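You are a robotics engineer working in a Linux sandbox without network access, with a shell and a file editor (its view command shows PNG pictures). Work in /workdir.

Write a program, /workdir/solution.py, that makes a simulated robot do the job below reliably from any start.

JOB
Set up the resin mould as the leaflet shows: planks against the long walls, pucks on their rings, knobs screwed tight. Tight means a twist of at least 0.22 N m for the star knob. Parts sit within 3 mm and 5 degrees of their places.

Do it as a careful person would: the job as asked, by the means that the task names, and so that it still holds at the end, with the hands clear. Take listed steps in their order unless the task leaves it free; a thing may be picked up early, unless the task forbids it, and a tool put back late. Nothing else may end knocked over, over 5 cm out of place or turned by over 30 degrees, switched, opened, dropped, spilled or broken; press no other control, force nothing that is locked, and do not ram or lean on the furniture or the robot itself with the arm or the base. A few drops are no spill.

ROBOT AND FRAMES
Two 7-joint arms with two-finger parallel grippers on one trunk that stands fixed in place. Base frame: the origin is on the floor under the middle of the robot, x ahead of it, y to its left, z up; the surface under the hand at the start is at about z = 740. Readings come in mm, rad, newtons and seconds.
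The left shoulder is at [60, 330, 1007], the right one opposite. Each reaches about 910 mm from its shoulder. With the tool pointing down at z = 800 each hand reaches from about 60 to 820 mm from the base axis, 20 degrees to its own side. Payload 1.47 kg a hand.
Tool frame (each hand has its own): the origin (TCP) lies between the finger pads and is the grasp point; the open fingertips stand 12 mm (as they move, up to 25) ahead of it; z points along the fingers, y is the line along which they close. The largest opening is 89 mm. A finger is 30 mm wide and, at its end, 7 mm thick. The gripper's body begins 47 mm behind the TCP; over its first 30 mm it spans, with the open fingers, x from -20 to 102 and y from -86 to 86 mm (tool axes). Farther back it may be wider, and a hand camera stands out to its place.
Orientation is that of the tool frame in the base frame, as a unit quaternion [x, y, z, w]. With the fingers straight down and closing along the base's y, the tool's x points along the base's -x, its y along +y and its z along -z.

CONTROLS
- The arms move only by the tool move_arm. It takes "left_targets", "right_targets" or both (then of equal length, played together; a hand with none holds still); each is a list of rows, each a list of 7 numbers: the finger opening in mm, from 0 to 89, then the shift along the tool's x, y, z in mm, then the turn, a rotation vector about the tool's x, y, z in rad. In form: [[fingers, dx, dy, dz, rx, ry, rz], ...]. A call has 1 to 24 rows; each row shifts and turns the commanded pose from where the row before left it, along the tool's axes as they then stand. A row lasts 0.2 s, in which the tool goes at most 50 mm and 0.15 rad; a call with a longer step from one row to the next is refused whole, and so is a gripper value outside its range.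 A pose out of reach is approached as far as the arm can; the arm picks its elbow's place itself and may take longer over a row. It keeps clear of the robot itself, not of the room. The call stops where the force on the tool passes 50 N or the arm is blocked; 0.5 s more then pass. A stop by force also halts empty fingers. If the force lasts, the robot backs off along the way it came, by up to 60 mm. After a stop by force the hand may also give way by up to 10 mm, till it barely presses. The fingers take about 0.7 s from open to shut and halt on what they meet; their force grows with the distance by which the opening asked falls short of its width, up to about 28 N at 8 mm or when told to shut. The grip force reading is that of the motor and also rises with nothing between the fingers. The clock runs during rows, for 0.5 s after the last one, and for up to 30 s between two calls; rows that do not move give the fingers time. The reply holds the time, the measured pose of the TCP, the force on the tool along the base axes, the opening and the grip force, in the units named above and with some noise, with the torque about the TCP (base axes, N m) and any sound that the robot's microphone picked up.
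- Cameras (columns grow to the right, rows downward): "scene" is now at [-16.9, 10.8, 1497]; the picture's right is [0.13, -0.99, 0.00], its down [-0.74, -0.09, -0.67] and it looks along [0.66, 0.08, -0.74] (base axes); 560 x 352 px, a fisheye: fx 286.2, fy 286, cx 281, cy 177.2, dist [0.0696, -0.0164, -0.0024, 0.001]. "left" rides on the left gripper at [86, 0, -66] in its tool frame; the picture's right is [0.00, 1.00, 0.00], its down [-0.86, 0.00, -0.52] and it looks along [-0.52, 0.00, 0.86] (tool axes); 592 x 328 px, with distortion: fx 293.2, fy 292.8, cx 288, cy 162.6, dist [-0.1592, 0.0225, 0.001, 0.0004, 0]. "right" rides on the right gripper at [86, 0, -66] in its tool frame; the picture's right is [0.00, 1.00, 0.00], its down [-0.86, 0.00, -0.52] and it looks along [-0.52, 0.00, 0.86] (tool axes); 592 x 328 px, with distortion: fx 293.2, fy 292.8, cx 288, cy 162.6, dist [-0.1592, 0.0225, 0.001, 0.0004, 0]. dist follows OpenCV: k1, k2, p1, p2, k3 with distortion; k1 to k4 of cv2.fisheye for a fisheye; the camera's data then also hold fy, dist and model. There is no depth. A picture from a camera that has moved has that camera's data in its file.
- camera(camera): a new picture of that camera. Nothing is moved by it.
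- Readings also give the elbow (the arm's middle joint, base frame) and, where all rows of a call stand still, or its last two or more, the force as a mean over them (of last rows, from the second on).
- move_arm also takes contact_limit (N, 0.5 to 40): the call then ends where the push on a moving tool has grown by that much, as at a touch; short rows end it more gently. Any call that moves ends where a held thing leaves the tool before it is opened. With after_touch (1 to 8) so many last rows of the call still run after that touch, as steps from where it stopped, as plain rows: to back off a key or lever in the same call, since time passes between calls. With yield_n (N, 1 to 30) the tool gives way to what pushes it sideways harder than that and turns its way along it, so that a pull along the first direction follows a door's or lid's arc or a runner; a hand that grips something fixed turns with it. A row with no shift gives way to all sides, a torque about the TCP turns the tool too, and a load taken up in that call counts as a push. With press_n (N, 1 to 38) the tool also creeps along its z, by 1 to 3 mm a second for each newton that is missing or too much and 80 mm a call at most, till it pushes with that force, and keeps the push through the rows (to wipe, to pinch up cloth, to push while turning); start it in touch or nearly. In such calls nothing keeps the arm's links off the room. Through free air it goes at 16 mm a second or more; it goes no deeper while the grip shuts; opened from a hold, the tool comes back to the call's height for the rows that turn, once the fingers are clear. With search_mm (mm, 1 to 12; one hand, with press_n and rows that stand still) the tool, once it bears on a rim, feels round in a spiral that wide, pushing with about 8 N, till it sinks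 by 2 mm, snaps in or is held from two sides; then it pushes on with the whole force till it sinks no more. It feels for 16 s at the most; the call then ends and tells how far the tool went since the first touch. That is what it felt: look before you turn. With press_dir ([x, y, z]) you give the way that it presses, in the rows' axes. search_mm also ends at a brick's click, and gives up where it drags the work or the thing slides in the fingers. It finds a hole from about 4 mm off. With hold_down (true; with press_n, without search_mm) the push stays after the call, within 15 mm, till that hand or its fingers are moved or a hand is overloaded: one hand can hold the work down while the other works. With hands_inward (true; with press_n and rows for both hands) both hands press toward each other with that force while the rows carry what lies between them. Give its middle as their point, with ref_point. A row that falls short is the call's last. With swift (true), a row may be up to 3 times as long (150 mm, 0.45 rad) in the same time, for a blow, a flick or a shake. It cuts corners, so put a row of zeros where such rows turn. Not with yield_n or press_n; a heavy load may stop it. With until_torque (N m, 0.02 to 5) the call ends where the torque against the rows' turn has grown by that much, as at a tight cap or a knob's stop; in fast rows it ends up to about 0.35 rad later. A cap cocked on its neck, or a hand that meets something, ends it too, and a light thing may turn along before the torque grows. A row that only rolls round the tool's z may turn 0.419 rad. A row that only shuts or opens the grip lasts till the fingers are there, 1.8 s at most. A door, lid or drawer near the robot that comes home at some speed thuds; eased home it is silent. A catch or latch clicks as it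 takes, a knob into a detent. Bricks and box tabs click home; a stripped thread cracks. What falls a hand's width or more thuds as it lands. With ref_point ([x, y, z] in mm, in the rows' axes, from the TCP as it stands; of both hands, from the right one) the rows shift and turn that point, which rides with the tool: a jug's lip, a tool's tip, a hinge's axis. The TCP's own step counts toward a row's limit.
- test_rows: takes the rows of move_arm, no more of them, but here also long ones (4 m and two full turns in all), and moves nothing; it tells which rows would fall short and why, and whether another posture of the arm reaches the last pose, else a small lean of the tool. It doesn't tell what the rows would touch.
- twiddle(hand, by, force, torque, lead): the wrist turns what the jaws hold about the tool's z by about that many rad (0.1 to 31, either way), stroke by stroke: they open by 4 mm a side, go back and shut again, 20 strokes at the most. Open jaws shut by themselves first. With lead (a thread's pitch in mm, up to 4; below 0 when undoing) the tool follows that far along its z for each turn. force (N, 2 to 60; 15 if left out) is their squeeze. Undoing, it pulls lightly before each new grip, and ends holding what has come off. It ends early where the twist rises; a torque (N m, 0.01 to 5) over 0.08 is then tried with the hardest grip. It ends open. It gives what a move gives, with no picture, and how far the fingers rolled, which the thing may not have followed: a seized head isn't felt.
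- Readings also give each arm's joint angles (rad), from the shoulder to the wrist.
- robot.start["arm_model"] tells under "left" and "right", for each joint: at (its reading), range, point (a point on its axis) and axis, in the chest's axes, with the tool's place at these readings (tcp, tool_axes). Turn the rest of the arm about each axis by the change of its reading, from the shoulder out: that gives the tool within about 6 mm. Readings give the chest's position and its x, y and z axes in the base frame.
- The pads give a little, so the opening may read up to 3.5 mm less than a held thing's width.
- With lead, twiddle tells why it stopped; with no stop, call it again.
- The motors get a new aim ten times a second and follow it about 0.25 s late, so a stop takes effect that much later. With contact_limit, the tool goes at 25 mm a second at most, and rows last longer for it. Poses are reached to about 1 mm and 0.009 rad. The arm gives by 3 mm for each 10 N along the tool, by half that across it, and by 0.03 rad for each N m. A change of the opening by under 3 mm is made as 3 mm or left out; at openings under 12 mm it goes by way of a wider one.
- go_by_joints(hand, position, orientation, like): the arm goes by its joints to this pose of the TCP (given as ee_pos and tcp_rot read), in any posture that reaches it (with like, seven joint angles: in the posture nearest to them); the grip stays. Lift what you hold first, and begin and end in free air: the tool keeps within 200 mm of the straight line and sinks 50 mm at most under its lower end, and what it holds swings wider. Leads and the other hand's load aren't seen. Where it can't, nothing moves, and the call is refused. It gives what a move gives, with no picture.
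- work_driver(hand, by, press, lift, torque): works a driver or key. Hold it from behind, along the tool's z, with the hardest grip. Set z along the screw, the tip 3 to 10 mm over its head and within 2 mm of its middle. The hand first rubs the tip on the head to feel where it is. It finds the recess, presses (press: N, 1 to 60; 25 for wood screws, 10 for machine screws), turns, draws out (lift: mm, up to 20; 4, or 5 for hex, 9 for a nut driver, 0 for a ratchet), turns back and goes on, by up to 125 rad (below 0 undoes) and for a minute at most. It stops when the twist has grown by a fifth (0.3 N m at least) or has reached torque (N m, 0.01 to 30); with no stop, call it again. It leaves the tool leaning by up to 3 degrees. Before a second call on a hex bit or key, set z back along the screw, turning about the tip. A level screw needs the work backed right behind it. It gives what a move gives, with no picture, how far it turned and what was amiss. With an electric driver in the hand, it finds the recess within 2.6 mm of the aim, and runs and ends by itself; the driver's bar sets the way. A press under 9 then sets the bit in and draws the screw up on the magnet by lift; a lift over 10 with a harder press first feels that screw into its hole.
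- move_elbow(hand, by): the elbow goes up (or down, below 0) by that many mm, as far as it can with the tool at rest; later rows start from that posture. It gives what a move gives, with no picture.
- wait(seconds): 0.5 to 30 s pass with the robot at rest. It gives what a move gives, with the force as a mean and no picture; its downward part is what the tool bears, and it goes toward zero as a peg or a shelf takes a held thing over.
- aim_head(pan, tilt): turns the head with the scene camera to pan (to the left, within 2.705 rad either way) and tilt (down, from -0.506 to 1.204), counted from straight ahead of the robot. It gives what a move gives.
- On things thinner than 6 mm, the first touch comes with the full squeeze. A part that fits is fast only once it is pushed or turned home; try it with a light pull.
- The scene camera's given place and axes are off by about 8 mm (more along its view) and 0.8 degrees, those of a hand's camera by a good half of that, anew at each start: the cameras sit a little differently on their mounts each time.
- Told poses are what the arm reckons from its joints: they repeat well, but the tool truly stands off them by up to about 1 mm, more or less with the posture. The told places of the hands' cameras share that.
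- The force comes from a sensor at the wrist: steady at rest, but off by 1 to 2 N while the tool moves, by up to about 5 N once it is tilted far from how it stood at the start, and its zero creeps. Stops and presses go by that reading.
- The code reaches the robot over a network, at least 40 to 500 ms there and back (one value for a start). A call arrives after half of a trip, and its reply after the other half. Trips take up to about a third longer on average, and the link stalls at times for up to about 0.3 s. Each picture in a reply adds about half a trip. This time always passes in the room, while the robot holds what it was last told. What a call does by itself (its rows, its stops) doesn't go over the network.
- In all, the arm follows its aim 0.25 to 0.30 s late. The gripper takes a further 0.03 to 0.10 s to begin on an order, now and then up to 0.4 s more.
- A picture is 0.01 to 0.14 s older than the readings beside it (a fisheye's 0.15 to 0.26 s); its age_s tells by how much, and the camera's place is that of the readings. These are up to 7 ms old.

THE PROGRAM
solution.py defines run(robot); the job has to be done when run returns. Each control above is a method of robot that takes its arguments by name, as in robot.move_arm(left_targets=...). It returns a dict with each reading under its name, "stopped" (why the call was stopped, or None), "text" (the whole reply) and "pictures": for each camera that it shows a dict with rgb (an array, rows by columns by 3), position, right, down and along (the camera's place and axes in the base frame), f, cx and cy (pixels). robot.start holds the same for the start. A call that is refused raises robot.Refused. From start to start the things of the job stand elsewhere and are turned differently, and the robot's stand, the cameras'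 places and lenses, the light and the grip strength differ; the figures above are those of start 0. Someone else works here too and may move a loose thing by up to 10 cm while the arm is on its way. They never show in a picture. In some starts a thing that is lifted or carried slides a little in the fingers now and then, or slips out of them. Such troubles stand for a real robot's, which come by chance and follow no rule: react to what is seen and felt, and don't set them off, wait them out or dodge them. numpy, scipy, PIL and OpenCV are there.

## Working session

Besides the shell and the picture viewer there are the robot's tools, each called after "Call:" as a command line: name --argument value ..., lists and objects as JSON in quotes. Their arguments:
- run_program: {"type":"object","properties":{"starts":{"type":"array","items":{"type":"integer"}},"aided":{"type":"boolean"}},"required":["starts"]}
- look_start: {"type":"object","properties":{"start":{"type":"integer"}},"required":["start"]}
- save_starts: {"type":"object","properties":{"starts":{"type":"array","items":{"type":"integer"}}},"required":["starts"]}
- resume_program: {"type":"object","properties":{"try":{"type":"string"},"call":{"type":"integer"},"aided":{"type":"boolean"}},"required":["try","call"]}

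Start 0 reads:
time_s: 0.0
left_ee_pos: [488.8, 414.3, 1015.9]
left_tcp_rot: [0.0, 1.0, 0.0, -0.001]
left_ft_force: [0.0, 0.0, 0.0]
left_torque: [0.0, 0.0, 0.0]
left_opening: 88.7
left_gripper_force: 0.0
left_joint angles: [-1.066, -0.201, 0.806, 2.046, 0.152, 1.241, 2.82]
left_elbow: [82.0, 292.1, 1300.9]
right_ee_pos: [389.3, -42.3, 1086.5]
right_tcp_rot: [0.0, 1.0, 0.0, 0.0]
right_ft_force: [0.0, 0.0, 0.0]
right_torque: [0.0, 0.0, 0.0]
right_opening: 88.7
right_gripper_force: 0.1
right_joint angles: [0.642, -0.14, 0.07, 1.85, 0.01, 1.429, -2.431]
right_elbow: [67.1, -320.0, 1304.2]
chest position: [-0.0, 0.0, 1007.0]
chest axes: [[1.0, 0.0, 0.0], [0.0, 1.0, 0.0], [0.0, 0.0, 1.0]]
head pan, tilt: [0.126, 0.84]
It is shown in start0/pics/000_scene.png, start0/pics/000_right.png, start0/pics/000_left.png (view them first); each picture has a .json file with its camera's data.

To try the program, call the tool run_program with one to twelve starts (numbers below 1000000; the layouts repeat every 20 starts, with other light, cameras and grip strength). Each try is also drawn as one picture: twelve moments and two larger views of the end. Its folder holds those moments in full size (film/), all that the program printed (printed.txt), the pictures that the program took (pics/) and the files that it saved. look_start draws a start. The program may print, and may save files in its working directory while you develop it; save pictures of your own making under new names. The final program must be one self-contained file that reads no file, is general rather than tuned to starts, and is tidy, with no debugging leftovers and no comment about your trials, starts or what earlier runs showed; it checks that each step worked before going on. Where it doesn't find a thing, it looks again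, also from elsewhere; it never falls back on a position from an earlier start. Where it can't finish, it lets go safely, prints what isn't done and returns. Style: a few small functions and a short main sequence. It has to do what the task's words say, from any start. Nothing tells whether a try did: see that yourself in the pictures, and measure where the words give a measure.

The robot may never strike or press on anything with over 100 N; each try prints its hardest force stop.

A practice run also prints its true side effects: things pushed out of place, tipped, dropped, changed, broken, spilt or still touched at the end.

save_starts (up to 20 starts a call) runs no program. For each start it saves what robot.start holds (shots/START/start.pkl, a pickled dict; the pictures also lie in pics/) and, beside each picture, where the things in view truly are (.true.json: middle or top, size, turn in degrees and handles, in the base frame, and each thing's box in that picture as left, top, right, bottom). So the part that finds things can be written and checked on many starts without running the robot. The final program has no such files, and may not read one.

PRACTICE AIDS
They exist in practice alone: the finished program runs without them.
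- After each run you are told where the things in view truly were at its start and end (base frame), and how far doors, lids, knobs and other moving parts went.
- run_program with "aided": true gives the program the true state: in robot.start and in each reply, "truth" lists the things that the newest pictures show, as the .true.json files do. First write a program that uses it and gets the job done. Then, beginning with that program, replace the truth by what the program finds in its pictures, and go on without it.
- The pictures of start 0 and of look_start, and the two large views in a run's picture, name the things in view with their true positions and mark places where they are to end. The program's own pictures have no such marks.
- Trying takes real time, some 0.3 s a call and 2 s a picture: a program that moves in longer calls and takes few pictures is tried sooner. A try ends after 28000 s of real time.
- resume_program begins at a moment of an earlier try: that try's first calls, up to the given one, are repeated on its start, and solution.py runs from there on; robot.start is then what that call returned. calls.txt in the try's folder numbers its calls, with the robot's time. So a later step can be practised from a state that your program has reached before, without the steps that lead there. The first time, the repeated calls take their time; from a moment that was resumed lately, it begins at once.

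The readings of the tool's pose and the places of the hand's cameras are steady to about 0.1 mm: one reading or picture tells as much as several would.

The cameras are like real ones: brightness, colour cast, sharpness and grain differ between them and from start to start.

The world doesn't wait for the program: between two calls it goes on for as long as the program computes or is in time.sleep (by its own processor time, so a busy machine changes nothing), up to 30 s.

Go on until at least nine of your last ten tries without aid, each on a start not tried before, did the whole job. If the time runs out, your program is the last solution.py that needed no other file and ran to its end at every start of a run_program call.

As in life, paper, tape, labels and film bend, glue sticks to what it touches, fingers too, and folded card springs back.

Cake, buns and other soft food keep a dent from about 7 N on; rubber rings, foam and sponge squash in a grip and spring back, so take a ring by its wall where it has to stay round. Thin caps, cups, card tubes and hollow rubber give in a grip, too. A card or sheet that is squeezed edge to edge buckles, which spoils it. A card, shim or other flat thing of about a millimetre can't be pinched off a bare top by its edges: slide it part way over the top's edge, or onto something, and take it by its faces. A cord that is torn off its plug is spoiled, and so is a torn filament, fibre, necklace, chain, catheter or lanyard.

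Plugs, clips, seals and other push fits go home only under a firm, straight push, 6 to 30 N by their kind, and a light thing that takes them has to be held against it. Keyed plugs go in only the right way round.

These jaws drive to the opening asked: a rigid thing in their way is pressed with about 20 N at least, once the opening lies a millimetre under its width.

```bash
cd /workdir; ls -laR . | head -50; cat start0/pics/*.json; nproc; free -g; python3 -c "import cv2, scipy, numpy; print(cv2.__version__, scipy.__version__, numpy.__version__)"
```

```text
.:
total 16
drwxr-xr-x  4 agent agent 4096 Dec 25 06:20 .
drwxr-xr-x 22 root  root  4096 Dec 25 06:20 ..
drwxr-xr-x  2 agent agent 4096 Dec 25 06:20 pics
drwxr-xr-x  3 agent agent 4096 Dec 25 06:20 start0

./pics:
total 8
drwxr-xr-x 2 agent agent 4096 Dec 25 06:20 .
drwxr-xr-x 4 agent agent 4096 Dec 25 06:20 ..

./start0:
total 12
drwxr-xr-x 3 agent agent 4096 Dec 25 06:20 .
drwxr-xr-x 4 agent agent 4096 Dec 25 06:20 ..
drwxr-xr-x 2 agent agent 4096 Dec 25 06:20 pics

./start0/pics:
total 864
drwxr-xr-x 2 agent agent   4096 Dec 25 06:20 .
drwxr-xr-x 3 agent agent   4096 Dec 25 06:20 ..
-rw-r--r-- 1 agent agent    269 Jan  1  1970 000_left.json
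-rw-r--r-- 1 agent agent 229593 Jan  1  1970 000_left.png
-rw-r--r-- 1 agent agent    270 Jan  1  1970 000_right.json
-rw-r--r-- 1 agent agent 307456 Jan  1  1970 000_right.png
-rw-r--r-- 1 agent agent    269 Jan  1  1970 000_scene.json
-rw-r--r-- 1 agent agent 318129 Jan  1  1970 000_scene.png
{"position": [401.9, 413.8, 1081.4], "right": [0.0004, 1.0, 0.001], "down": [0.8558, -0.0009, 0.5173], "along": [0.5173, 0.0006, -0.8558], "f": 293.2, "cx": 288.0, "cy": 162.6, "fy": 292.8, "dist": [-0.1592, 0.0225, 0.001, 0.0004, 0], "model": "radial", "age_s": 0.019}{"position": [303.0, -42.0, 1152.5], "right": [0.0003, 1.0, 0.0011], "down": [0.8553, -0.0009, 0.5181], "along": [0.5181, 0.0008, -0.8553], "f": 293.2, "cx": 288.0, "cy": 162.6, "fy": 292.8, "dist": [-0.1592, 0.0225, 0.001, 0.0004, 0], "model": "radial", "age_s": 0.025}{"position": [-16.9, 10.8, 1497.0], "right": [0.1261, -0.992, 0.0], "down": [-0.7381, -0.0938, -0.6682], "along": [0.6629, 0.0842, -0.744], "f": 286.2, "cx": 281.0, "cy": 177.2, "fy": 286.0, "dist": [0.0696, -0.0164, -0.0024, 0.001], "model": "fisheye", "age_s": 0.181}2
               total        used        free      shared  buff/cache   available
Mem:               3           0           3           0           0           3
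Swap:              0           0           0
4.12.0 1.16.1 2.3.5
```

View /workdir/start0/pics/000_scene.png

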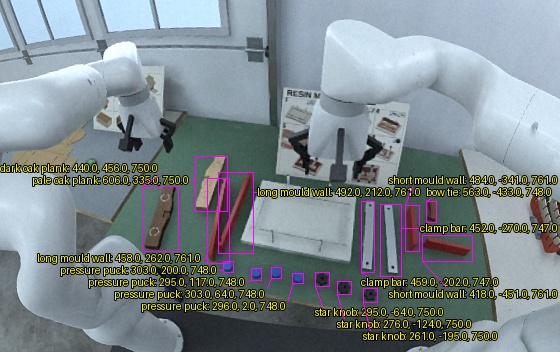

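View /workdir/start0/pics/000_right.png

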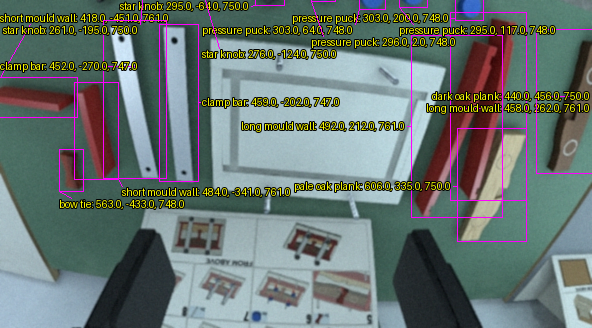

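View /workdir/start0/pics/000_left.png

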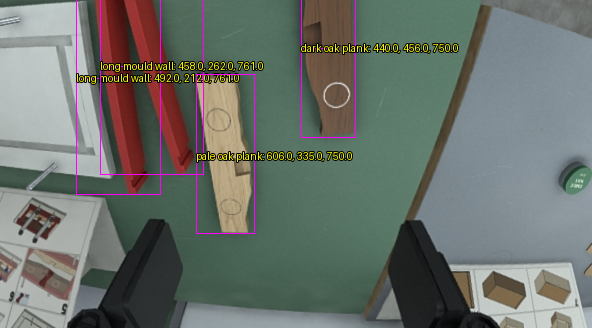

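Call:
save_starts --starts '[0,1,2,3,4,5,6,7,8,9,10,11,12,13,14,15,16,17,18,19]'

```text
shots/0: start.pkl, pics/000_scene.true.json, pics/000_right.true.json, pics/000_left.true.json
shots/1: start.pkl, pics/000_scene.true.json, pics/000_right.true.json, pics/000_left.true.json
shots/2: start.pkl, pics/000_scene.true.json, pics/000_right.true.json, pics/000_left.true.json
shots/3: start.pkl, pics/000_scene.true.json, pics/000_right.true.json, pics/000_left.true.json
shots/4: start.pkl, pics/000_scene.true.json, pics/000_right.true.json, pics/000_left.true.json
shots/5: start.pkl, pics/000_scene.true.json, pics/000_right.true.json, pics/000_left.true.json
shots/6: start.pkl, pics/000_scene.true.json, pics/000_right.true.json, pics/000_left.true.json
shots/7: start.pkl, pics/000_scene.true.json, pics/000_right.true.json, pics/000_left.true.json
shots/8: start.pkl, pics/000_scene.true.json, pics/000_right.true.json, pics/000_left.true.json
shots/9: start.pkl, pics/000_scene.true.json, pics/000_right.true.json, pics/000_left.true.json
shots/10: start.pkl, pics/000_scene.true.json, pics/000_right.true.json, pics/000_left.true.json
shots/11: start.pkl, pics/000_scene.true.json, pics/000_right.true.json, pics/000_left.true.json
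shots/12: start.pkl, pics/000_scene.true.json, pics/000_right.true.json, pics/000_left.true.json
shots/13: start.pkl, pics/000_scene.true.json, pics/000_right.true.json, pics/000_left.true.json
shots/14: start.pkl, pics/000_scene.true.json, pics/000_right.true.json, pics/000_left.true.json
shots/15: start.pkl, pics/000_scene.true.json, pics/000_right.true.json, pics/000_left.true.json
shots/16: start.pkl, pics/000_scene.true.json, pics/000_right.true.json, pics/000_left.true.json
shots/17: start.pkl, pics/000_scene.true.json, pics/000_right.true.json, pics/000_left.true.json
shots/18: start.pkl, pics/000_scene.true.json, pics/000_right.true.json, pics/000_left.true.json
shots/19: start.pkl, pics/000_scene.true.json, pics/000_right.true.json, pics/000_left.true.json
```

Call:
look_start --start 1

```text
time_s: 0.0
left_ee_pos: [420.6, 193.1, 1031.7]
left_tcp_rot: [-0.001, 1.0, 0.0, 0.0]
left_ft_force: [0.0, 0.0, 0.0]
left_torque: [0.0, 0.0, 0.0]
left_opening: 88.8
left_gripper_force: 0.0
left_joint angles: [0.674, -0.326, -0.271, 2.173, -0.089, 1.285, -2.697]
left_elbow: [33.1, 369.9, 1301.0]
right_ee_pos: [437.4, -151.4, 1053.8]
right_tcp_rot: [0.0, 1.0, 0.0, 0.001]
right_ft_force: [0.0, 0.0, 0.0]
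right_torque: [0.0, 0.0, 0.0]
right_opening: 88.8
right_gripper_force: 0.0
right_joint angles: [1.508, -0.374, -0.901, 2.005, -0.295, 1.382, -2.442]
right_elbow: [95.9, -408.9, 1292.1]
chest position: [0.1, 0.1, 1006.8]
chest axes: [[1.0, 0.0004, 0.0], [-0.0004, 1.0, 0.0], [0.0, 0.0, 1.0]]
head pan, tilt: [0.127, 0.784]
pictures: runs/002_start1/pics/000_scene.png, runs/002_start1/pics/000_right.png, runs/002_start1/pics/000_left.png
```

```bash
cd /workdir; ls -R shots/0 runs; cat shots/0/pics/000_scene.true.json; python3 -c "
import pickle
d=pickle.load(open('shots/0/start.pkl','rb'))
for k,v in d.items():
    if k!='pictures': print(k,repr(v))
print(d['pictures'].keys()); print({k:v for k,v in d['pictures']['left'].items() if k!='rgb'})
"
```

```text
runs:
002_start1

runs/002_start1:
pics

runs/002_start1/pics:
000_left.json
000_left.png
000_right.json
000_right.png
000_scene.json
000_scene.png

shots/0:
pics
start.pkl

shots/0/pics:
000_left.json
000_left.png
000_left.true.json
000_right.json
000_right.png
000_right.true.json
000_scene.json
000_scene.png
000_scene.true.json
{"time_s": 0.0, "things": [{"name": "long mould wall", "centre": [492.0, 212.0, 761.0], "size": [288.0, 12.0, 42.0], "yaw": -6.0, "tilt": 0, "foot_top_z": [740.0, 782.0], "box": [218, 172, 253, 253]}, {"name": "short mould wall", "centre": [484.0, -341.0, 761.0], "size": [147.0, 12.0, 42.0], "yaw": -5.0, "tilt": 0, "foot_top_z": [740.0, 782.0], "box": [405, 205, 419, 251]}, {"name": "clamp bar", "centre": [459.0, -202.0, 747.0], "size": [244.0, 28.0, 14.0], "yaw": -6.0, "tilt": 0, "foot_top_z": [740.0, 754.0], "box": [361, 201, 374, 272]}, {"name": "long mould wall", "centre": [458.0, 262.0, 761.0], "size": [288.0, 12.0, 42.0], "yaw": 6.0, "tilt": 0, "foot_top_z": [740.0, 782.0], "box": [207, 178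, 229, 263]}, {"name": "short mould wall", "centre": [418.0, -451.0, 761.0], "size": [147.0, 12.0, 42.0], "yaw": -101.0, "tilt": 0, "foot_top_z": [740.0, 782.0], "box": [422, 235, 472, 261]}, {"name": "clamp bar", "centre": [452.0, -270.0, 747.0], "size": [244.0, 28.0, 14.0], "yaw": -2.0, "tilt": 0, "foot_top_z": [740.0, 754.0], "box": [380, 204, 401, 276]}, {"name": "pale oak plank", "centre": [606.0, 335.0, 750.0], "size": [238.0, 52.0, 20.0], "yaw": 0.0, "tilt": 0, "foot_top_z": [740.0, 760.0], "box": [195, 156, 227, 211]}, {"name": "dark oak plank", "centre": [440.0, 456.0, 750.0], "size": [238.0, 52.0, 20.0], "yaw": -174.0, "tilt": 0, "foot_top_z": [740.0, 760.0], "box": [142, 186, 178, 251]}, {"name": "bow tie", "centre": [563.0, -433.0, 748.0], "size": [28.0, 72.0, 16.0], "yaw": 77.0, "tilt": 0, "foot_top_z": [740.0, 756.0], "box": [426, 201, 436, 222]}, {"name": "pressure puck", "centre": [303.0, 200.0, 748.0], "size": [28.0, 28.0, 17.0], "yaw": -90.0, "tilt": 0, "foot_top_z": [740.0, 757.0], "box": [223, 261, 233, 272]}, {"name": "pressure puck", "centre": [295.0, 117.0, 748.0], "size": [28.0, 28.0, 17.0], "yaw": 100.0, "tilt": 0, "foot_top_z": [740.0, 757.0], "box": [251, 268, 261, 280]}, {"name": "pressure puck", "centre": [303.0, 64.0, 748.0], "size": [28.0, 28.0, 17.0], "yaw": -99.0, "tilt": 0, "foot_top_z": [740.0, 757.0], "box": [271, 267, 281, 278]}, {"name": "pressure puck", "centre": [296.0, 2.0, 748.0], "size": [28.0, 28.0, 17.0], "yaw": -95.0, "tilt": 0, "foot_top_z": [740.0, 757.0], "box": [292, 273, 303, 283]}, {"name": "star knob", "centre": [295.0, -64.0, 750.0], "size": [37.0, 32.0, 21.0], "yaw": -96.0, "tilt": 0, "foot_top_z": [740.0, 761.0], "box": [315, 272, 329, 286]}, {"name": "star knob", "centre": [276.0, -124.0, 750.0], "size": [37.0, 32.0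, 21.0], "yaw": -176.0, "tilt": 0, "foot_top_z": [740.0, 761.0], "box": [337, 281, 351, 294]}, {"name": "star knob", "centre": [261.0, -195.0, 750.0], "size": [37.0, 32.0, 21.0], "yaw": -56.0, "tilt": 0, "foot_top_z": [740.0, 761.0], "box": [363, 288, 377, 302]}]}stopped None
text 'time_s: 0.0\nleft_ee_pos: [488.8, 414.3, 1015.9]\nleft_tcp_rot: [0.0, 1.0, 0.0, -0.001]\nleft_ft_force: [0.0, 0.0, 0.0]\nleft_torque: [0.0, 0.0, 0.0]\nleft_opening: 88.7\nleft_gripper_force: 0.0\nleft_joint angles: [-1.066, -0.201, 0.806, 2.046, 0.152, 1.241, 2.82]\nleft_elbow: [82.0, 292.1, 1300.9]\nright_ee_pos: [389.3, -42.3, 1086.5]\nright_tcp_rot: [0.0, 1.0, 0.0, 0.0]\nright_ft_force: [0.0, 0.0, 0.0]\nright_torque: [0.0, 0.0, 0.0]\nright_opening: 88.7\nright_gripper_force: 0.1\nright_joint angles: [0.642, -0.14, 0.07, 1.85, 0.01, 1.429, -2.431]\nright_elbow: [67.1, -320.0, 1304.2]\nchest position: [-0.0, 0.0, 1007.0]\nchest axes: [[1.0, 0.0, 0.0], [0.0, 1.0, 0.0], [0.0, 0.0, 1.0]]\nhead pan, tilt: [0.126, 0.84]'
time_s 0.0
left_ee_pos [488.8, 414.3, 1015.9]
left_tcp_rot [0.0, 1.0, 0.0, -0.001]
left_ft_force [0.0, 0.0, 0.0]
left_torque [0.0, 0.0, 0.0]
left_opening 88.7
left_gripper_force 0.0
left_joint angles [-1.066, -0.201, 0.806, 2.046, 0.152, 1.241, 2.82]
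left_elbow [82.0, 292.1, 1300.9]
right_ee_pos [389.3, -42.3, 1086.5]
right_tcp_rot [0.0, 1.0, 0.0, 0.0]
right_ft_force [0.0, 0.0, 0.0]
right_torque [0.0, 0.0, 0.0]
right_opening 88.7
right_gripper_force 0.1
right_joint angles [0.642, -0.14, 0.07, 1.85, 0.01, 1.429, -2.431]
right_elbow [67.1, -320.0, 1304.2]
chest position [-0.0, 0.0, 1007.0]
chest axes [[1.0, 0.0, 0.0], [0.0, 1.0, 0.0], [0.0, 0.0, 1.0]]
head pan, tilt [0.126, 0.84]
arm_model {'left': {'at': [-1.06675, -0.20106, 0.80599, 2.04483, 0.15254, 1.24163, 2.82045], 'range': [[-3.05433, 3.05433], [-2.02458, 2.05949], [-3.05433, 3.05433], [-0.05236, 3.15905], [-3.05433, 3.05433], [-1.65806, 3.10669], [-3.05433, 3.05433]], 'point': [[60.0, 330.0, 0.0], [60.0, 330.0, 0.0], [31.7, 278.8, 287.1], [82.1, 291.7, 294.4], [416.9, 390.5, 255.8], [416.9, 390.5, 255.8], [488.9, 414.4, 158.7]], 'axis': [[0.0, 0.0, -1.0], [-0.8756, 0.483, 0.0], [0.0965, 0.1749, -0.9799], [-0.2648, 0.9535, 0.1441], [-0.8977, -0.2983, 0.3242], [-0.3152, 0.949, 0.0004], [0.001, -0.0001, 1.0]], 'slides': [False, False, False, False, False, False, False], 'tcp': [488.7, 414.4, 8.9], 'tool_axes': [[-1.0, 0.0004, 0.001], [0.0004, 1.0, 0.0001], [-0.001, 0.0001, -1.0]]}, 'right': {'at': [0.6428, -0.1391, 0.06946, 1.85005, 0.00995, 1.43012, -2.43124], 'range': [[-3.05433, 3.05433], [-2.02458, 2.05949], [-3.05433, 3.05433], [-0.05236, 3.15905], [-3.05433, 3.05433], [-1.65806, 3.10669], [-3.05433, 3.05433]], 'point': [[60.0, -330.0, 0.0], [60.0, -330.0, 0.0], [27.5, -354.3, 290.2], [66.8, -320.3, 297.4], [331.7, -91.6, 326.2], [331.7, -91.6, 326.2], [389.3, -42.0, 229.2]], 'axis': [[0.0, 0.0, 1.0], [-0.5994, 0.8004, 0.0], [-0.1109, -0.0831, 0.9904], [-0.653, 0.7573, -0.0096], [0.7507, 0.6456, -0.14], [-0.652, 0.7582, 0.0001], [0.0, 0.0002, -1.0]], 'slides':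 [False, False, False, False, False, False, False], 'tcp': [389.3, -42.0, 79.4], 'tool_axes': [[-1.0, 0.0002, 0.0], [0.0002, 1.0, 0.0002], [0.0, 0.0002, -1.0]]}}
dict_keys(['scene', 'right', 'left'])
{'position': array([ 401.9,  413.8, 1081.4]), 'right': array([4.e-04, 1.e+00, 1.e-03]), 'down': array([ 0.8558, -0.0009,  0.5173]), 'along': array([ 5.173e-01,  6.000e-04, -8.558e-01]), 'f': 293.2, 'cx': 288.0, 'cy': 162.6, 'fy': 292.8, 'dist': array([-0.1592,  0.0225,  0.001 ,  0.0004,  0.    ]), 'model': 'radial', 'age_s': 0.019}
```

View /workdir/runs/002_start1/pics/000_scene.png

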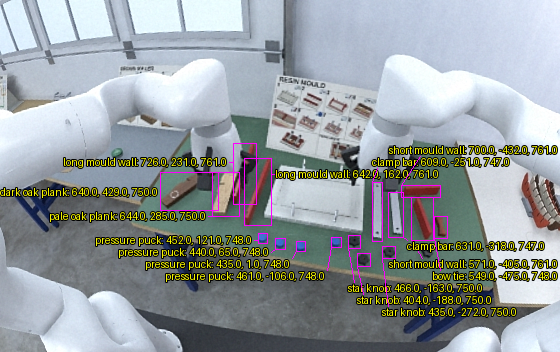

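```bash
cd /workdir; mkdir -p tmp; python3 -c "
import cv2,numpy as np
for g in range(0,20,10):
    ims=[cv2.imread(f'shots/{i}/pics/000_scene.png') for i in range(g,g+10)]
    print([i.shape for i in ims])
    ims=[cv2.resize(i,(560,352)) for i in ims]+[np.zeros((352,560,3),np.uint8)]*2
    cv2.imwrite(f'tmp/m{g}.png',np.vstack([np.hstack(ims[k:k+3]) for k in range(0,12,3)]))
"
python3 - <<'E'
import json,pickle,numpy as np
for s in range(20):
    d=pickle.load(open(f'/workdir/shots/{s}/start.pkl','rb'))
    th={}
    for c in ['scene','left','right']:
        for t in json.load(open(f'/workdir/shots/{s}/pics/000_{c}.true.json'))['things']:
            th[(t['name'],tuple(t['centre']))]=t
    print('==',s,d['left_ee_pos'],d['right_ee_pos'],d['chest position'],d['head pan, tilt'],len(th),[(c,p['rgb'].shape,p['f']) for c,p in d['pictures'].items()])
    for k in sorted(th):
        t=th[k]; print('   ',t['name'],t['centre'],t['size'],t['yaw'],t['tilt'],[ (a,b) for a,b in t.items() if a not in('name','centre','size','yaw','tilt','foot_top_z','box')]) if s<4 else None
E
```

```text
[(352, 560, 3), (352, 560, 3), (352, 560, 3), (352, 560, 3), (352, 560, 3), (352, 560, 3), (352, 560, 3), (352, 560, 3), (352, 560, 3), (352, 560, 3)]
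[(352, 560, 3), (352, 560, 3), (352, 560, 3), (352, 560, 3), (352, 560, 3), (352, 560, 3), (352, 560, 3), (352, 560, 3), (352, 560, 3), (352, 560, 3)]
== 0 [488.8, 414.3, 1015.9] [389.3, -42.3, 1086.5] [-0.0, 0.0, 1007.0] [0.126, 0.84] 16 [('scene', (352, 560, 3), 286.2), ('right', (328, 592, 3), 293.2), ('left', (328, 592, 3), 293.2)]
    bow tie [563.0, -433.0, 748.0] [28.0, 72.0, 16.0] 77.0 0 []
    clamp bar [452.0, -270.0, 747.0] [244.0, 28.0, 14.0] -2.0 0 []
    clamp bar [459.0, -202.0, 747.0] [244.0, 28.0, 14.0] -6.0 0 []
    dark oak plank [440.0, 456.0, 750.0] [238.0, 52.0, 20.0] -174.0 0 []
    long mould wall [458.0, 262.0, 761.0] [288.0, 12.0, 42.0] 6.0 0 []
    long mould wall [492.0, 212.0, 761.0] [288.0, 12.0, 42.0] -6.0 0 []
    pale oak plank [606.0, 335.0, 750.0] [238.0, 52.0, 20.0] 0.0 0 []
    pressure puck [295.0, 117.0, 748.0] [28.0, 28.0, 17.0] 100.0 0 []
    pressure puck [296.0, 2.0, 748.0] [28.0, 28.0, 17.0] -95.0 0 []
    pressure puck [303.0, 64.0, 748.0] [28.0, 28.0, 17.0] -99.0 0 []
    pressure puck [303.0, 200.0, 748.0] [28.0, 28.0, 17.0] -90.0 0 []
    short mould wall [418.0, -451.0, 761.0] [147.0, 12.0, 42.0] -101.0 0 []
    short mould wall [484.0, -341.0, 761.0] [147.0, 12.0, 42.0] -5.0 0 []
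    star knob [261.0, -195.0, 750.0] [37.0, 32.0, 21.0] -56.0 0 []
    star knob [276.0, -124.0, 750.0] [37.0, 32.0, 21.0] -176.0 0 []
    star knob [295.0, -64.0, 750.0] [37.0, 32.0, 21.0] -96.0 0 []
== 1 [420.6, 193.1, 1031.7] [437.4, -151.4, 1053.8] [0.1, 0.1, 1006.8] [0.127, 0.784] 16 [('scene', (352, 560, 3), 286.2), ('right', (328, 592, 3), 293.2), ('left', (328, 592, 3), 293.2)]
    bow tie [549.0, -475.0, 748.0] [28.0, 72.0, 16.0] 87.0 0 []
    clamp bar [609.0, -251.0, 747.0] [244.0, 28.0, 14.0] -6.0 0 []
    clamp bar [631.0, -318.0, 747.0] [244.0, 28.0, 14.0] -4.0 0 []
    dark oak plank [640.0, 429.0, 750.0] [238.0, 52.0, 20.0] -33.0 0 []
    long mould wall [642.0, 162.0, 761.0] [288.0, 12.0, 42.0] -6.0 0 []
    long mould wall [726.0, 231.0, 761.0] [288.0, 12.0, 42.0] -2.0 0 []
    pale oak plank [644.0, 285.0, 750.0] [238.0, 52.0, 20.0] 0.0 0 []
    pressure puck [435.0, 1.0, 748.0] [28.0, 28.0, 17.0] -88.0 0 []
    pressure puck [440.0, 65.0, 748.0] [28.0, 28.0, 17.0] -37.0 0 []
    pressure puck [452.0, 121.0, 748.0] [28.0, 28.0, 17.0] -105.0 0 []
    pressure puck [461.0, -106.0, 748.0] [28.0, 28.0, 17.0] -88.0 0 []
    short mould wall [571.0, -405.0, 761.0] [147.0, 12.0, 42.0] 6.0 0 []
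    short mould wall [700.0, -432.0, 761.0] [147.0, 12.0, 42.0] -82.0 0 []
    star knob [404.0, -188.0, 750.0] [37.0, 32.0, 21.0] -135.0 0 []
    star knob [435.0, -272.0, 750.0] [37.0, 32.0, 21.0] -133.0 0 []
    star knob [466.0, -163.0, 750.0] [37.0, 32.0, 21.0] -90.0 0 []
== 2 [415.7, 335.1, 1049.3] [455.0, -82.8, 1039.8] [0.1, -0.1, 1006.9] [-0.003, 0.836] 16 [('scene', (352, 560, 3), 286.2), ('right', (328, 592, 3), 293.2), ('left', (328, 592, 3), 293.2)]
    bow tie [497.0, -296.0, 748.0] [28.0, 72.0, 16.0] -90.0 0 []
    clamp bar [652.0, -236.0, 747.0] [244.0, 28.0, 14.0] 0.0 0 []
    clamp bar [715.0, -161.0, 747.0] [244.0, 28.0, 14.0] 1.0 0 []
    dark oak plank [770.0, 534.0, 750.0] [238.0, 52.0, 20.0] -10.0 0 []
    long mould wall [692.0, 262.0, 761.0] [288.0, 12.0, 42.0] -6.0 0 []
    long mould wall [712.0, 331.0, 761.0] [288.0, 12.0, 42.0] -4.0 0 []
    pale oak plank [736.0, 408.0, 750.0] [238.0, 52.0, 20.0] -6.0 0 []
    pressure puck [493.0, 66.0, 748.0] [28.0, 28.0, 17.0] 159.0 0 []
    pressure puck [504.0, 233.0, 748.0] [28.0, 28.0, 17.0] -112.0 0 []
    pressure puck [508.0, 119.0, 748.0] [28.0, 28.0, 17.0] -92.0 0 []
    pressure puck [521.0, 172.0, 748.0] [28.0, 28.0, 17.0] -92.0 0 []
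    short mould wall [690.0, -411.0, 761.0] [147.0, 12.0, 42.0] -38.0 0 []
    short mould wall [717.0, -283.0, 761.0] [147.0, 12.0, 42.0] 7.0 0 []
    star knob [466.0, -85.0, 750.0] [37.0, 32.0, 21.0] -76.0 0 []
    star knob [514.0, -153.0, 750.0] [37.0, 32.0, 21.0] -39.0 0 []
    star knob [517.0, -1.0, 750.0] [37.0, 32.0, 21.0] -95.0 0 []
== 3 [509.2, 354.4, 1054.3] [388.7, -46.2, 1048.2] [-0.2, 0.0, 1006.9] [-0.009, 0.843] 16 [('scene', (352, 560, 3), 286.2), ('right', (328, 592, 3), 293.2), ('left', (328, 592, 3), 293.2)]
    bow tie [643.0, -450.0, 748.0] [28.0, 72.0, 16.0] 12.0 0 []
    clamp bar [604.0, -208.0, 747.0] [244.0, 28.0, 14.0] 0.0 0 []
    clamp bar [672.0, -259.0, 747.0] [244.0, 28.0, 14.0] 3.0 0 []
    dark oak plank [697.0, 453.0, 750.0] [238.0, 52.0, 20.0] -177.0 0 []
    long mould wall [642.0, 212.0, 761.0] [288.0, 12.0, 42.0] -6.0 0 []
    long mould wall [674.0, 301.0, 761.0] [288.0, 12.0, 42.0] 2.0 0 []
    pale oak plank [773.0, 355.0, 750.0] [238.0, 52.0, 20.0] 1.0 0 []
    pressure puck [406.0, 91.0, 748.0] [28.0, 28.0, 17.0] -33.0 0 []
    pressure puck [433.0, 34.0, 748.0] [28.0, 28.0, 17.0] -159.0 0 []
    pressure puck [470.0, 130.0, 748.0] [28.0, 28.0, 17.0] -93.0 0 []
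    pressure puck [470.0, 177.0, 748.0] [28.0, 28.0, 17.0] -92.0 0 []
    short mould wall [592.0, -344.0, 761.0] [147.0, 12.0, 42.0] 0.0 0 []
    short mould wall [635.0, -380.0, 761.0] [147.0, 12.0, 42.0] -6.0 0 []
    star knob [433.0, -209.0, 750.0] [37.0, 32.0, 21.0] -32.0 0 []
    star knob [448.0, -27.0, 750.0] [37.0, 32.0, 21.0] 117.0 0 []
    star knob [464.0, -94.0, 750.0] [37.0, 32.0, 21.0] -73.0 0 []
== 4 [386.7, 254.1, 1080.6] [454.0, -90.5, 993.9] [-0.2, -0.1, 1006.8] [0.058, 0.867] 16 [('scene', (352, 560, 3), 286.2), ('right', (328, 592, 3), 293.2), ('left', (328, 592, 3), 293.2)]
== 5 [420.0, 194.5, 1048.7] [517.8, -202.1, 984.2] [-0.1, 0.1, 1007.0] [0.08, 1.07] 16 [('scene', (352, 560, 3), 286.2), ('right', (328, 592, 3), 293.2), ('left', (328, 592, 3), 293.2)]
== 6 [474.1, 135.5, 1040.7] [397.7, -236.4, 1079.4] [-0.1, -0.2, 1007.0] [-0.346, 1.002] 16 [('scene', (352, 560, 3), 286.2), ('right', (328, 592, 3), 293.2), ('left', (328, 592, 3), 293.2)]
== 7 [361.9, 149.9, 1084.3] [410.3, -214.0, 1075.4] [0.1, 0.1, 1006.9] [0.103, 1.063] 16 [('scene', (352, 560, 3), 286.2), ('right', (328, 592, 3), 293.2), ('left', (328, 592, 3), 293.2)]
== 8 [380.4, 263.3, 1066.6] [367.4, -136.1, 1082.9] [0.1, 0.0, 1006.9] [-0.012, 0.934] 16 [('scene', (352, 560, 3), 286.2), ('right', (328, 592, 3), 293.2), ('left', (328, 592, 3), 293.2)]
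== 9 [391.2, 246.6, 1075.4] [487.6, -107.0, 1040.2] [-0.0, -0.0, 1007.1] [-0.01, 0.833] 16 [('scene', (352, 560, 3), 286.2), ('right', (328, 592, 3), 293.2), ('left', (328, 592, 3), 293.2)]
== 10 [431.6, 314.5, 1052.7] [436.3, -155.2, 1018.9] [0.1, 0.1, 1007.2] [-0.058, 1.051] 16 [('scene', (352, 560, 3), 286.2), ('right', (328, 592, 3), 293.2), ('left', (328, 592, 3), 293.2)]
== 11 [415.6, 206.0, 1033.8] [452.1, -98.8, 1042.5] [-0.1, 0.2, 1007.2] [0.047, 0.792] 16 [('scene', (352, 560, 3), 286.2), ('right', (328, 592, 3), 293.2), ('left', (328, 592, 3), 293.2)]
== 12 [442.6, 135.6, 1020.1] [468.4, -284.3, 1031.2] [0.0, -0.1, 1006.9] [-0.283, 0.668] 16 [('scene', (352, 560, 3), 286.2), ('right', (328, 592, 3), 293.2), ('left', (328, 592, 3), 293.2)]
== 13 [407.4, 220.2, 1031.0] [441.8, -138.5, 1059.5] [-0.1, -0.0, 1007.0] [-0.03, 0.901] 16 [('scene', (352, 560, 3), 286.2), ('right', (328, 592, 3), 293.2), ('left', (328, 592, 3), 293.2)]
== 14 [498.1, 424.8, 997.8] [462.2, -22.5, 1055.3] [-0.0, 0.0, 1006.8] [0.037, 1.042] 16 [('scene', (352, 560, 3), 286.2), ('right', (328, 592, 3), 293.2), ('left', (328, 592, 3), 293.2)]
== 15 [379.7, 264.4, 1088.9] [460.7, -50.4, 1008.1] [-0.2, -0.0, 1007.0] [0.194, 1.065] 16 [('scene', (352, 560, 3), 286.2), ('right', (328, 592, 3), 293.2), ('left', (328, 592, 3), 293.2)]
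== 16 [356.2, 162.7, 1089.1] [417.7, -197.5, 1015.5] [-0.0, 0.1, 1006.9] [0.188, 0.831] 16 [('scene', (352, 560, 3), 286.2), ('right', (328, 592, 3), 293.2), ('left', (328, 592, 3), 293.2)]
== 17 [569.5, 316.3, 1000.5] [419.8, -193.7, 1075.0] [0.1, 0.1, 1007.0] [0.169, 0.941] 16 [('scene', (352, 560, 3), 286.2), ('right', (328, 592, 3), 293.2), ('left', (328, 592, 3), 293.2)]
== 18 [466.2, 405.6, 1088.9] [461.8, -23.7, 1088.0] [-0.3, -0.2, 1007.0] [-0.227, 0.656] 16 [('scene', (352, 560, 3), 286.2), ('right', (328, 592, 3), 293.2), ('left', (328, 592, 3), 293.2)]
== 19 [434.3, 160.2, 1034.8] [463.5, -205.2, 996.6] [-0.0, 0.1, 1006.9] [-0.052, 0.866] 16 [('scene', (352, 560, 3), 286.2), ('right', (328, 592, 3), 293.2), ('left', (328, 592, 3), 293.2)]
```

View /workdir/tmp/m0.png

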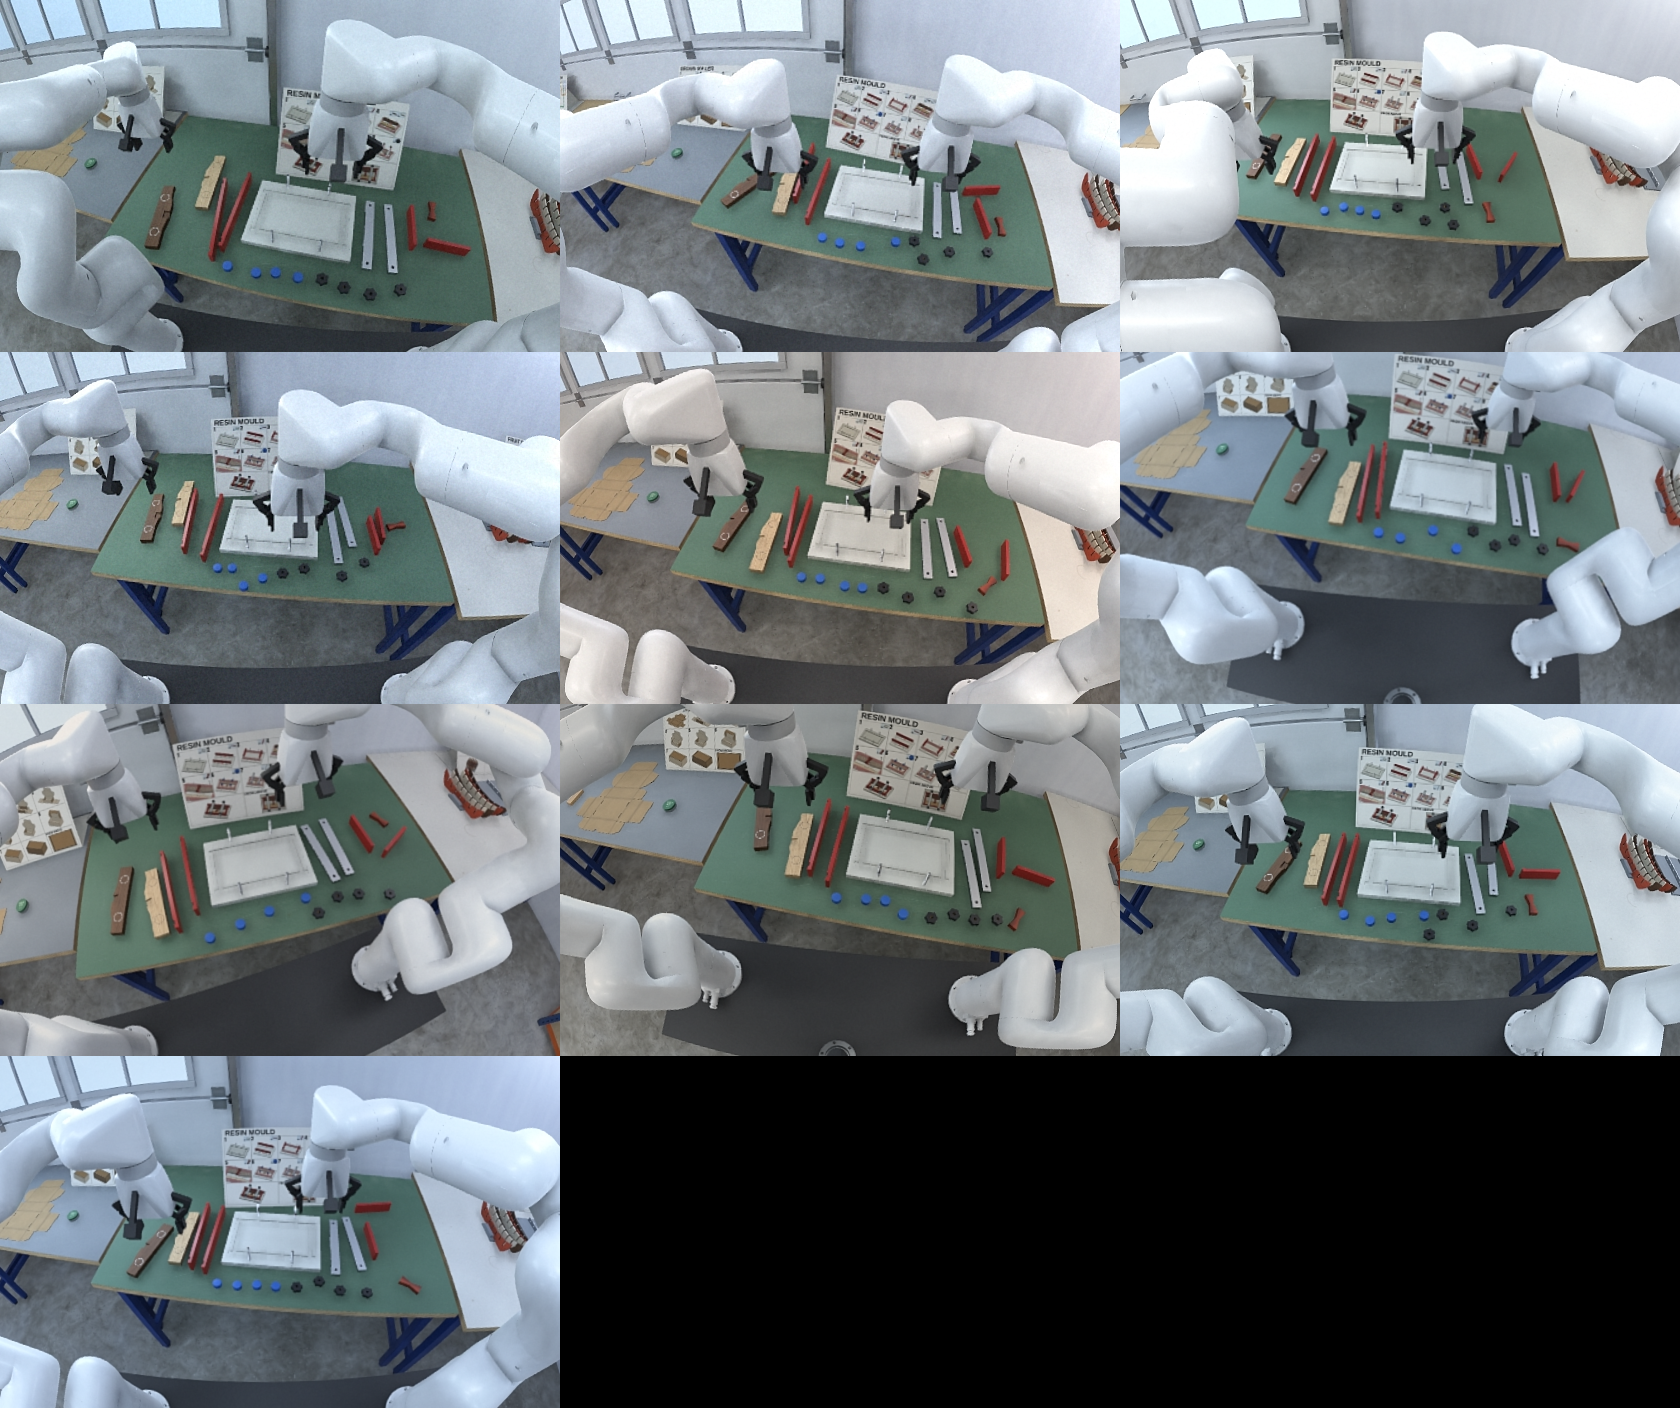

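View /workdir/tmp/m10.png

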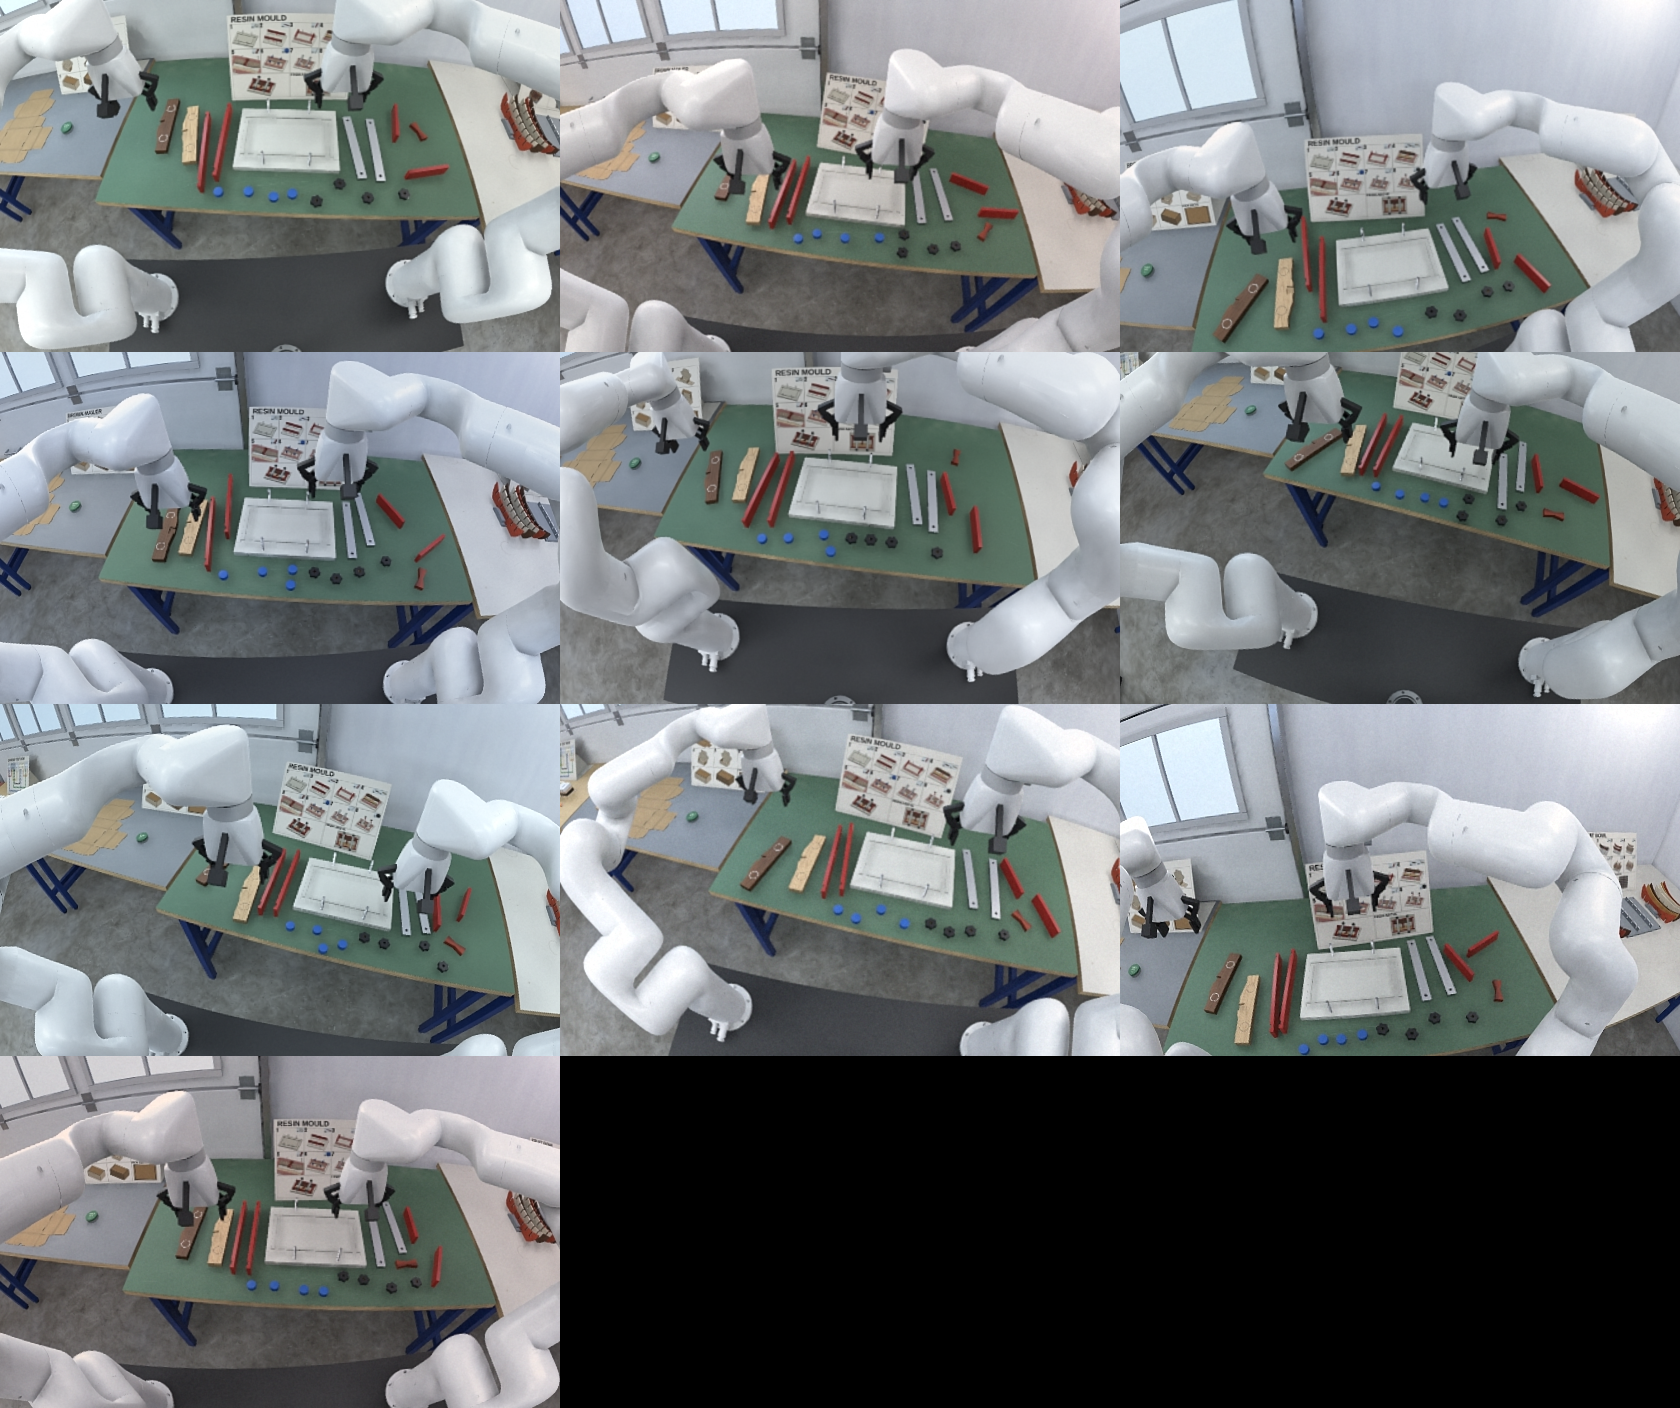

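```bash
mkdir -p /workdir/dev; cd /workdir/dev; cat > base0.py <<'E'
import numpy as np, cv2, pickle
from scipy.spatial.transform import Rotation as Rot

def rays(pic, uv):
    uv = np.asarray(uv, float).reshape(-1, 1, 2)
    K = np.array([[pic['f'], 0, pic['cx']], [0, pic['fy'], pic['cy']], [0, 0, 1.]])
    d = np.array(pic['dist'], float)
    if pic['model'] == 'fisheye':
        n = cv2.fisheye.undistortPoints(uv, K, d)
    else:
        n = cv2.undistortPointsIter(uv, K, d, None, None, (3, 40, 1e-8))
    n = n.reshape(-1, 2)
    return n[:, :1] * np.array(pic['right']) + n[:, 1:] * np.array(pic['down']) + np.array(pic['along'])

def on_plane(pic, uv, z):
    r = rays(pic, uv); p = np.array(pic['position'])
    return p + r * ((z - p[2]) / r[:, 2:])

def project(pic, P):
    P = np.asarray(P, float); q = P - np.array(pic['position'])
    x, y, z = q @ np.array(pic['right']), q @ np.array(pic['down']), q @ np.array(pic['along'])
    z = np.maximum(z, 1e-3); x = x / z; y = y / z
    d = pic['dist']; r2 = x * x + y * y
    if pic['model'] == 'fisheye':
        r = np.sqrt(r2) + 1e-12; t = np.arctan(r); t2 = t * t
        s = t * (1 + t2 * (d[0] + t2 * (d[1] + t2 * (d[2] + t2 * d[3])))) / r
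        u, v = x * s, y * s
    else:
        r2 = np.minimum(r2, 4)
        s = 1 + r2 * (d[0] + r2 * (d[1] + r2 * d[4]))
        u = x * s + 2 * d[2] * x * y + d[3] * (r2 + 2 * x * x)
        v = y * s + d[2] * (r2 + 2 * y * y) + 2 * d[3] * x * y
    return np.stack([u * pic['f'] + pic['cx'], v * pic['fy'] + pic['cy']], -1)

def down(yaw=0., pitch=0.):
    return Rot.from_euler('z', yaw, degrees=True) * Rot.from_euler('y', -pitch, degrees=True) * Rot.from_quat([0, 1, 0, 0])

class Arm:
    def __init__(s, robot, side):
        s.robot, s.side = robot, side
        s.take(robot.start); s.grip = min(89., s.r[side + '_opening'])
    def take(s, r):
        s.r = r
        s.pos = np.array(r[s.side + '_ee_pos'], float); s.rot = Rot.from_quat(r[s.side + '_tcp_rot'])
        return r
    def rows(s, pos, rot, step=45., turn=0.14):
        pos = np.array(pos, float)
        rv = (s.rot.inv() * rot).as_rotvec(); d = pos - s.pos
        n = max(1, int(np.ceil(max(np.linalg.norm(d) / step, np.linalg.norm(rv) / turn))))
        return [[s.grip, *(s.rot * Rot.from_rotvec(rv * i / n)).inv().apply(d / n), *(rv / n)] for i in range(n)]
    def send(s, rows, **k):
        for i in range(0, len(rows), 24):
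            r = s.take(s.robot.move_arm(**{s.side + '_targets': [[float(v) for v in row] for row in rows[i:i + 24]]}, **k))
            if r['stopped']: print('stopped', r['stopped']); break
        return r
    def go(s, pos, rot=None, step=45., **k):
        r = s.send(s.rows(pos, s.rot if rot is None else rot, step), **k)
        return r
    def fingers(s, w):
        s.grip = w
        return s.send([[w, 0, 0, 0, 0, 0, 0]])
    def look(s):
        r = s.robot.camera(camera=s.side)
        return r['pictures'][s.side]
E
python3 - <<'E'
import sys; sys.path.insert(0,'/workdir/dev')
from base0 import *
d=pickle.load(open('/workdir/shots/0/start.pkl','rb'))
p=d['pictures']['scene']
print(on_plane(p,[[276,178],[392,190]],740))
print(on_plane(p,[[283,87],[410,95]],950),on_plane(p,[[283,87],[410,95]],1000))
print(on_plane(p,[[262,180],[357,198],[352,256],[242,240]],756))
E
```

```text
[[ 651.56092381  113.58083562  740.        ]
 [ 646.61548048 -302.9402455   740.        ]]
[[ 919.36123853  122.23491725  950.        ]
 [ 957.45361408 -368.17871937  950.        ]] [[ 833.77977248  112.04891019 1000.        ]
 [ 868.39021243 -333.53715453 1000.        ]]
[[ 622.14817269  158.11643599  756.        ]
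 [ 582.82320994 -168.1016429   756.        ]
 [ 366.82844153 -146.18116882  756.        ]
 [ 381.57196855  177.39285665  756.        ]]
```

```bash
cd /workdir; cat dev/base0.py > solution.py; cat >> solution.py <<'E'

def run(robot):
    L, R = Arm(robot, 'left'), Arm(robot, 'right')
    pics = []
    rot = down(0, 37)
    n = np.array([-.92, 0, .38]); up = np.array([.38, 0, .92])
    c = np.array([712., -95, 885])
    for h in (60, -45):
        for y in (105, -105):
            cam = c + up * h + np.array([0, y, 0]) + n * 175
            r = R.go(cam - rot.apply([86, 0, -66]), rot)
            print(r['text']); print(r['pictures'].keys())
            pics.append(R.look())
    R.go([400, -200, 950], down())
    R.go([420, 10, 900], down()); pics.append(R.look())
    R.go([400, 10, 860], down(0, -25)); pics.append(R.look())
    R.go([420, -380, 850], down()); pics.append(R.look())
    R.go([400, -240, 830], down()); pics.append(R.look())
    R.go([290, -100, 800], down()); pics.append(R.look())
    L.go([450, 240, 860], down()); pics.append(L.look())
    L.go([580, 335, 850], down()); pics.append(L.look())
    L.go([420, 456, 850], down()); pics.append(L.look())
    pickle.dump(pics, open('pics.pkl', 'wb'))
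E
```

```text
(no output)
```

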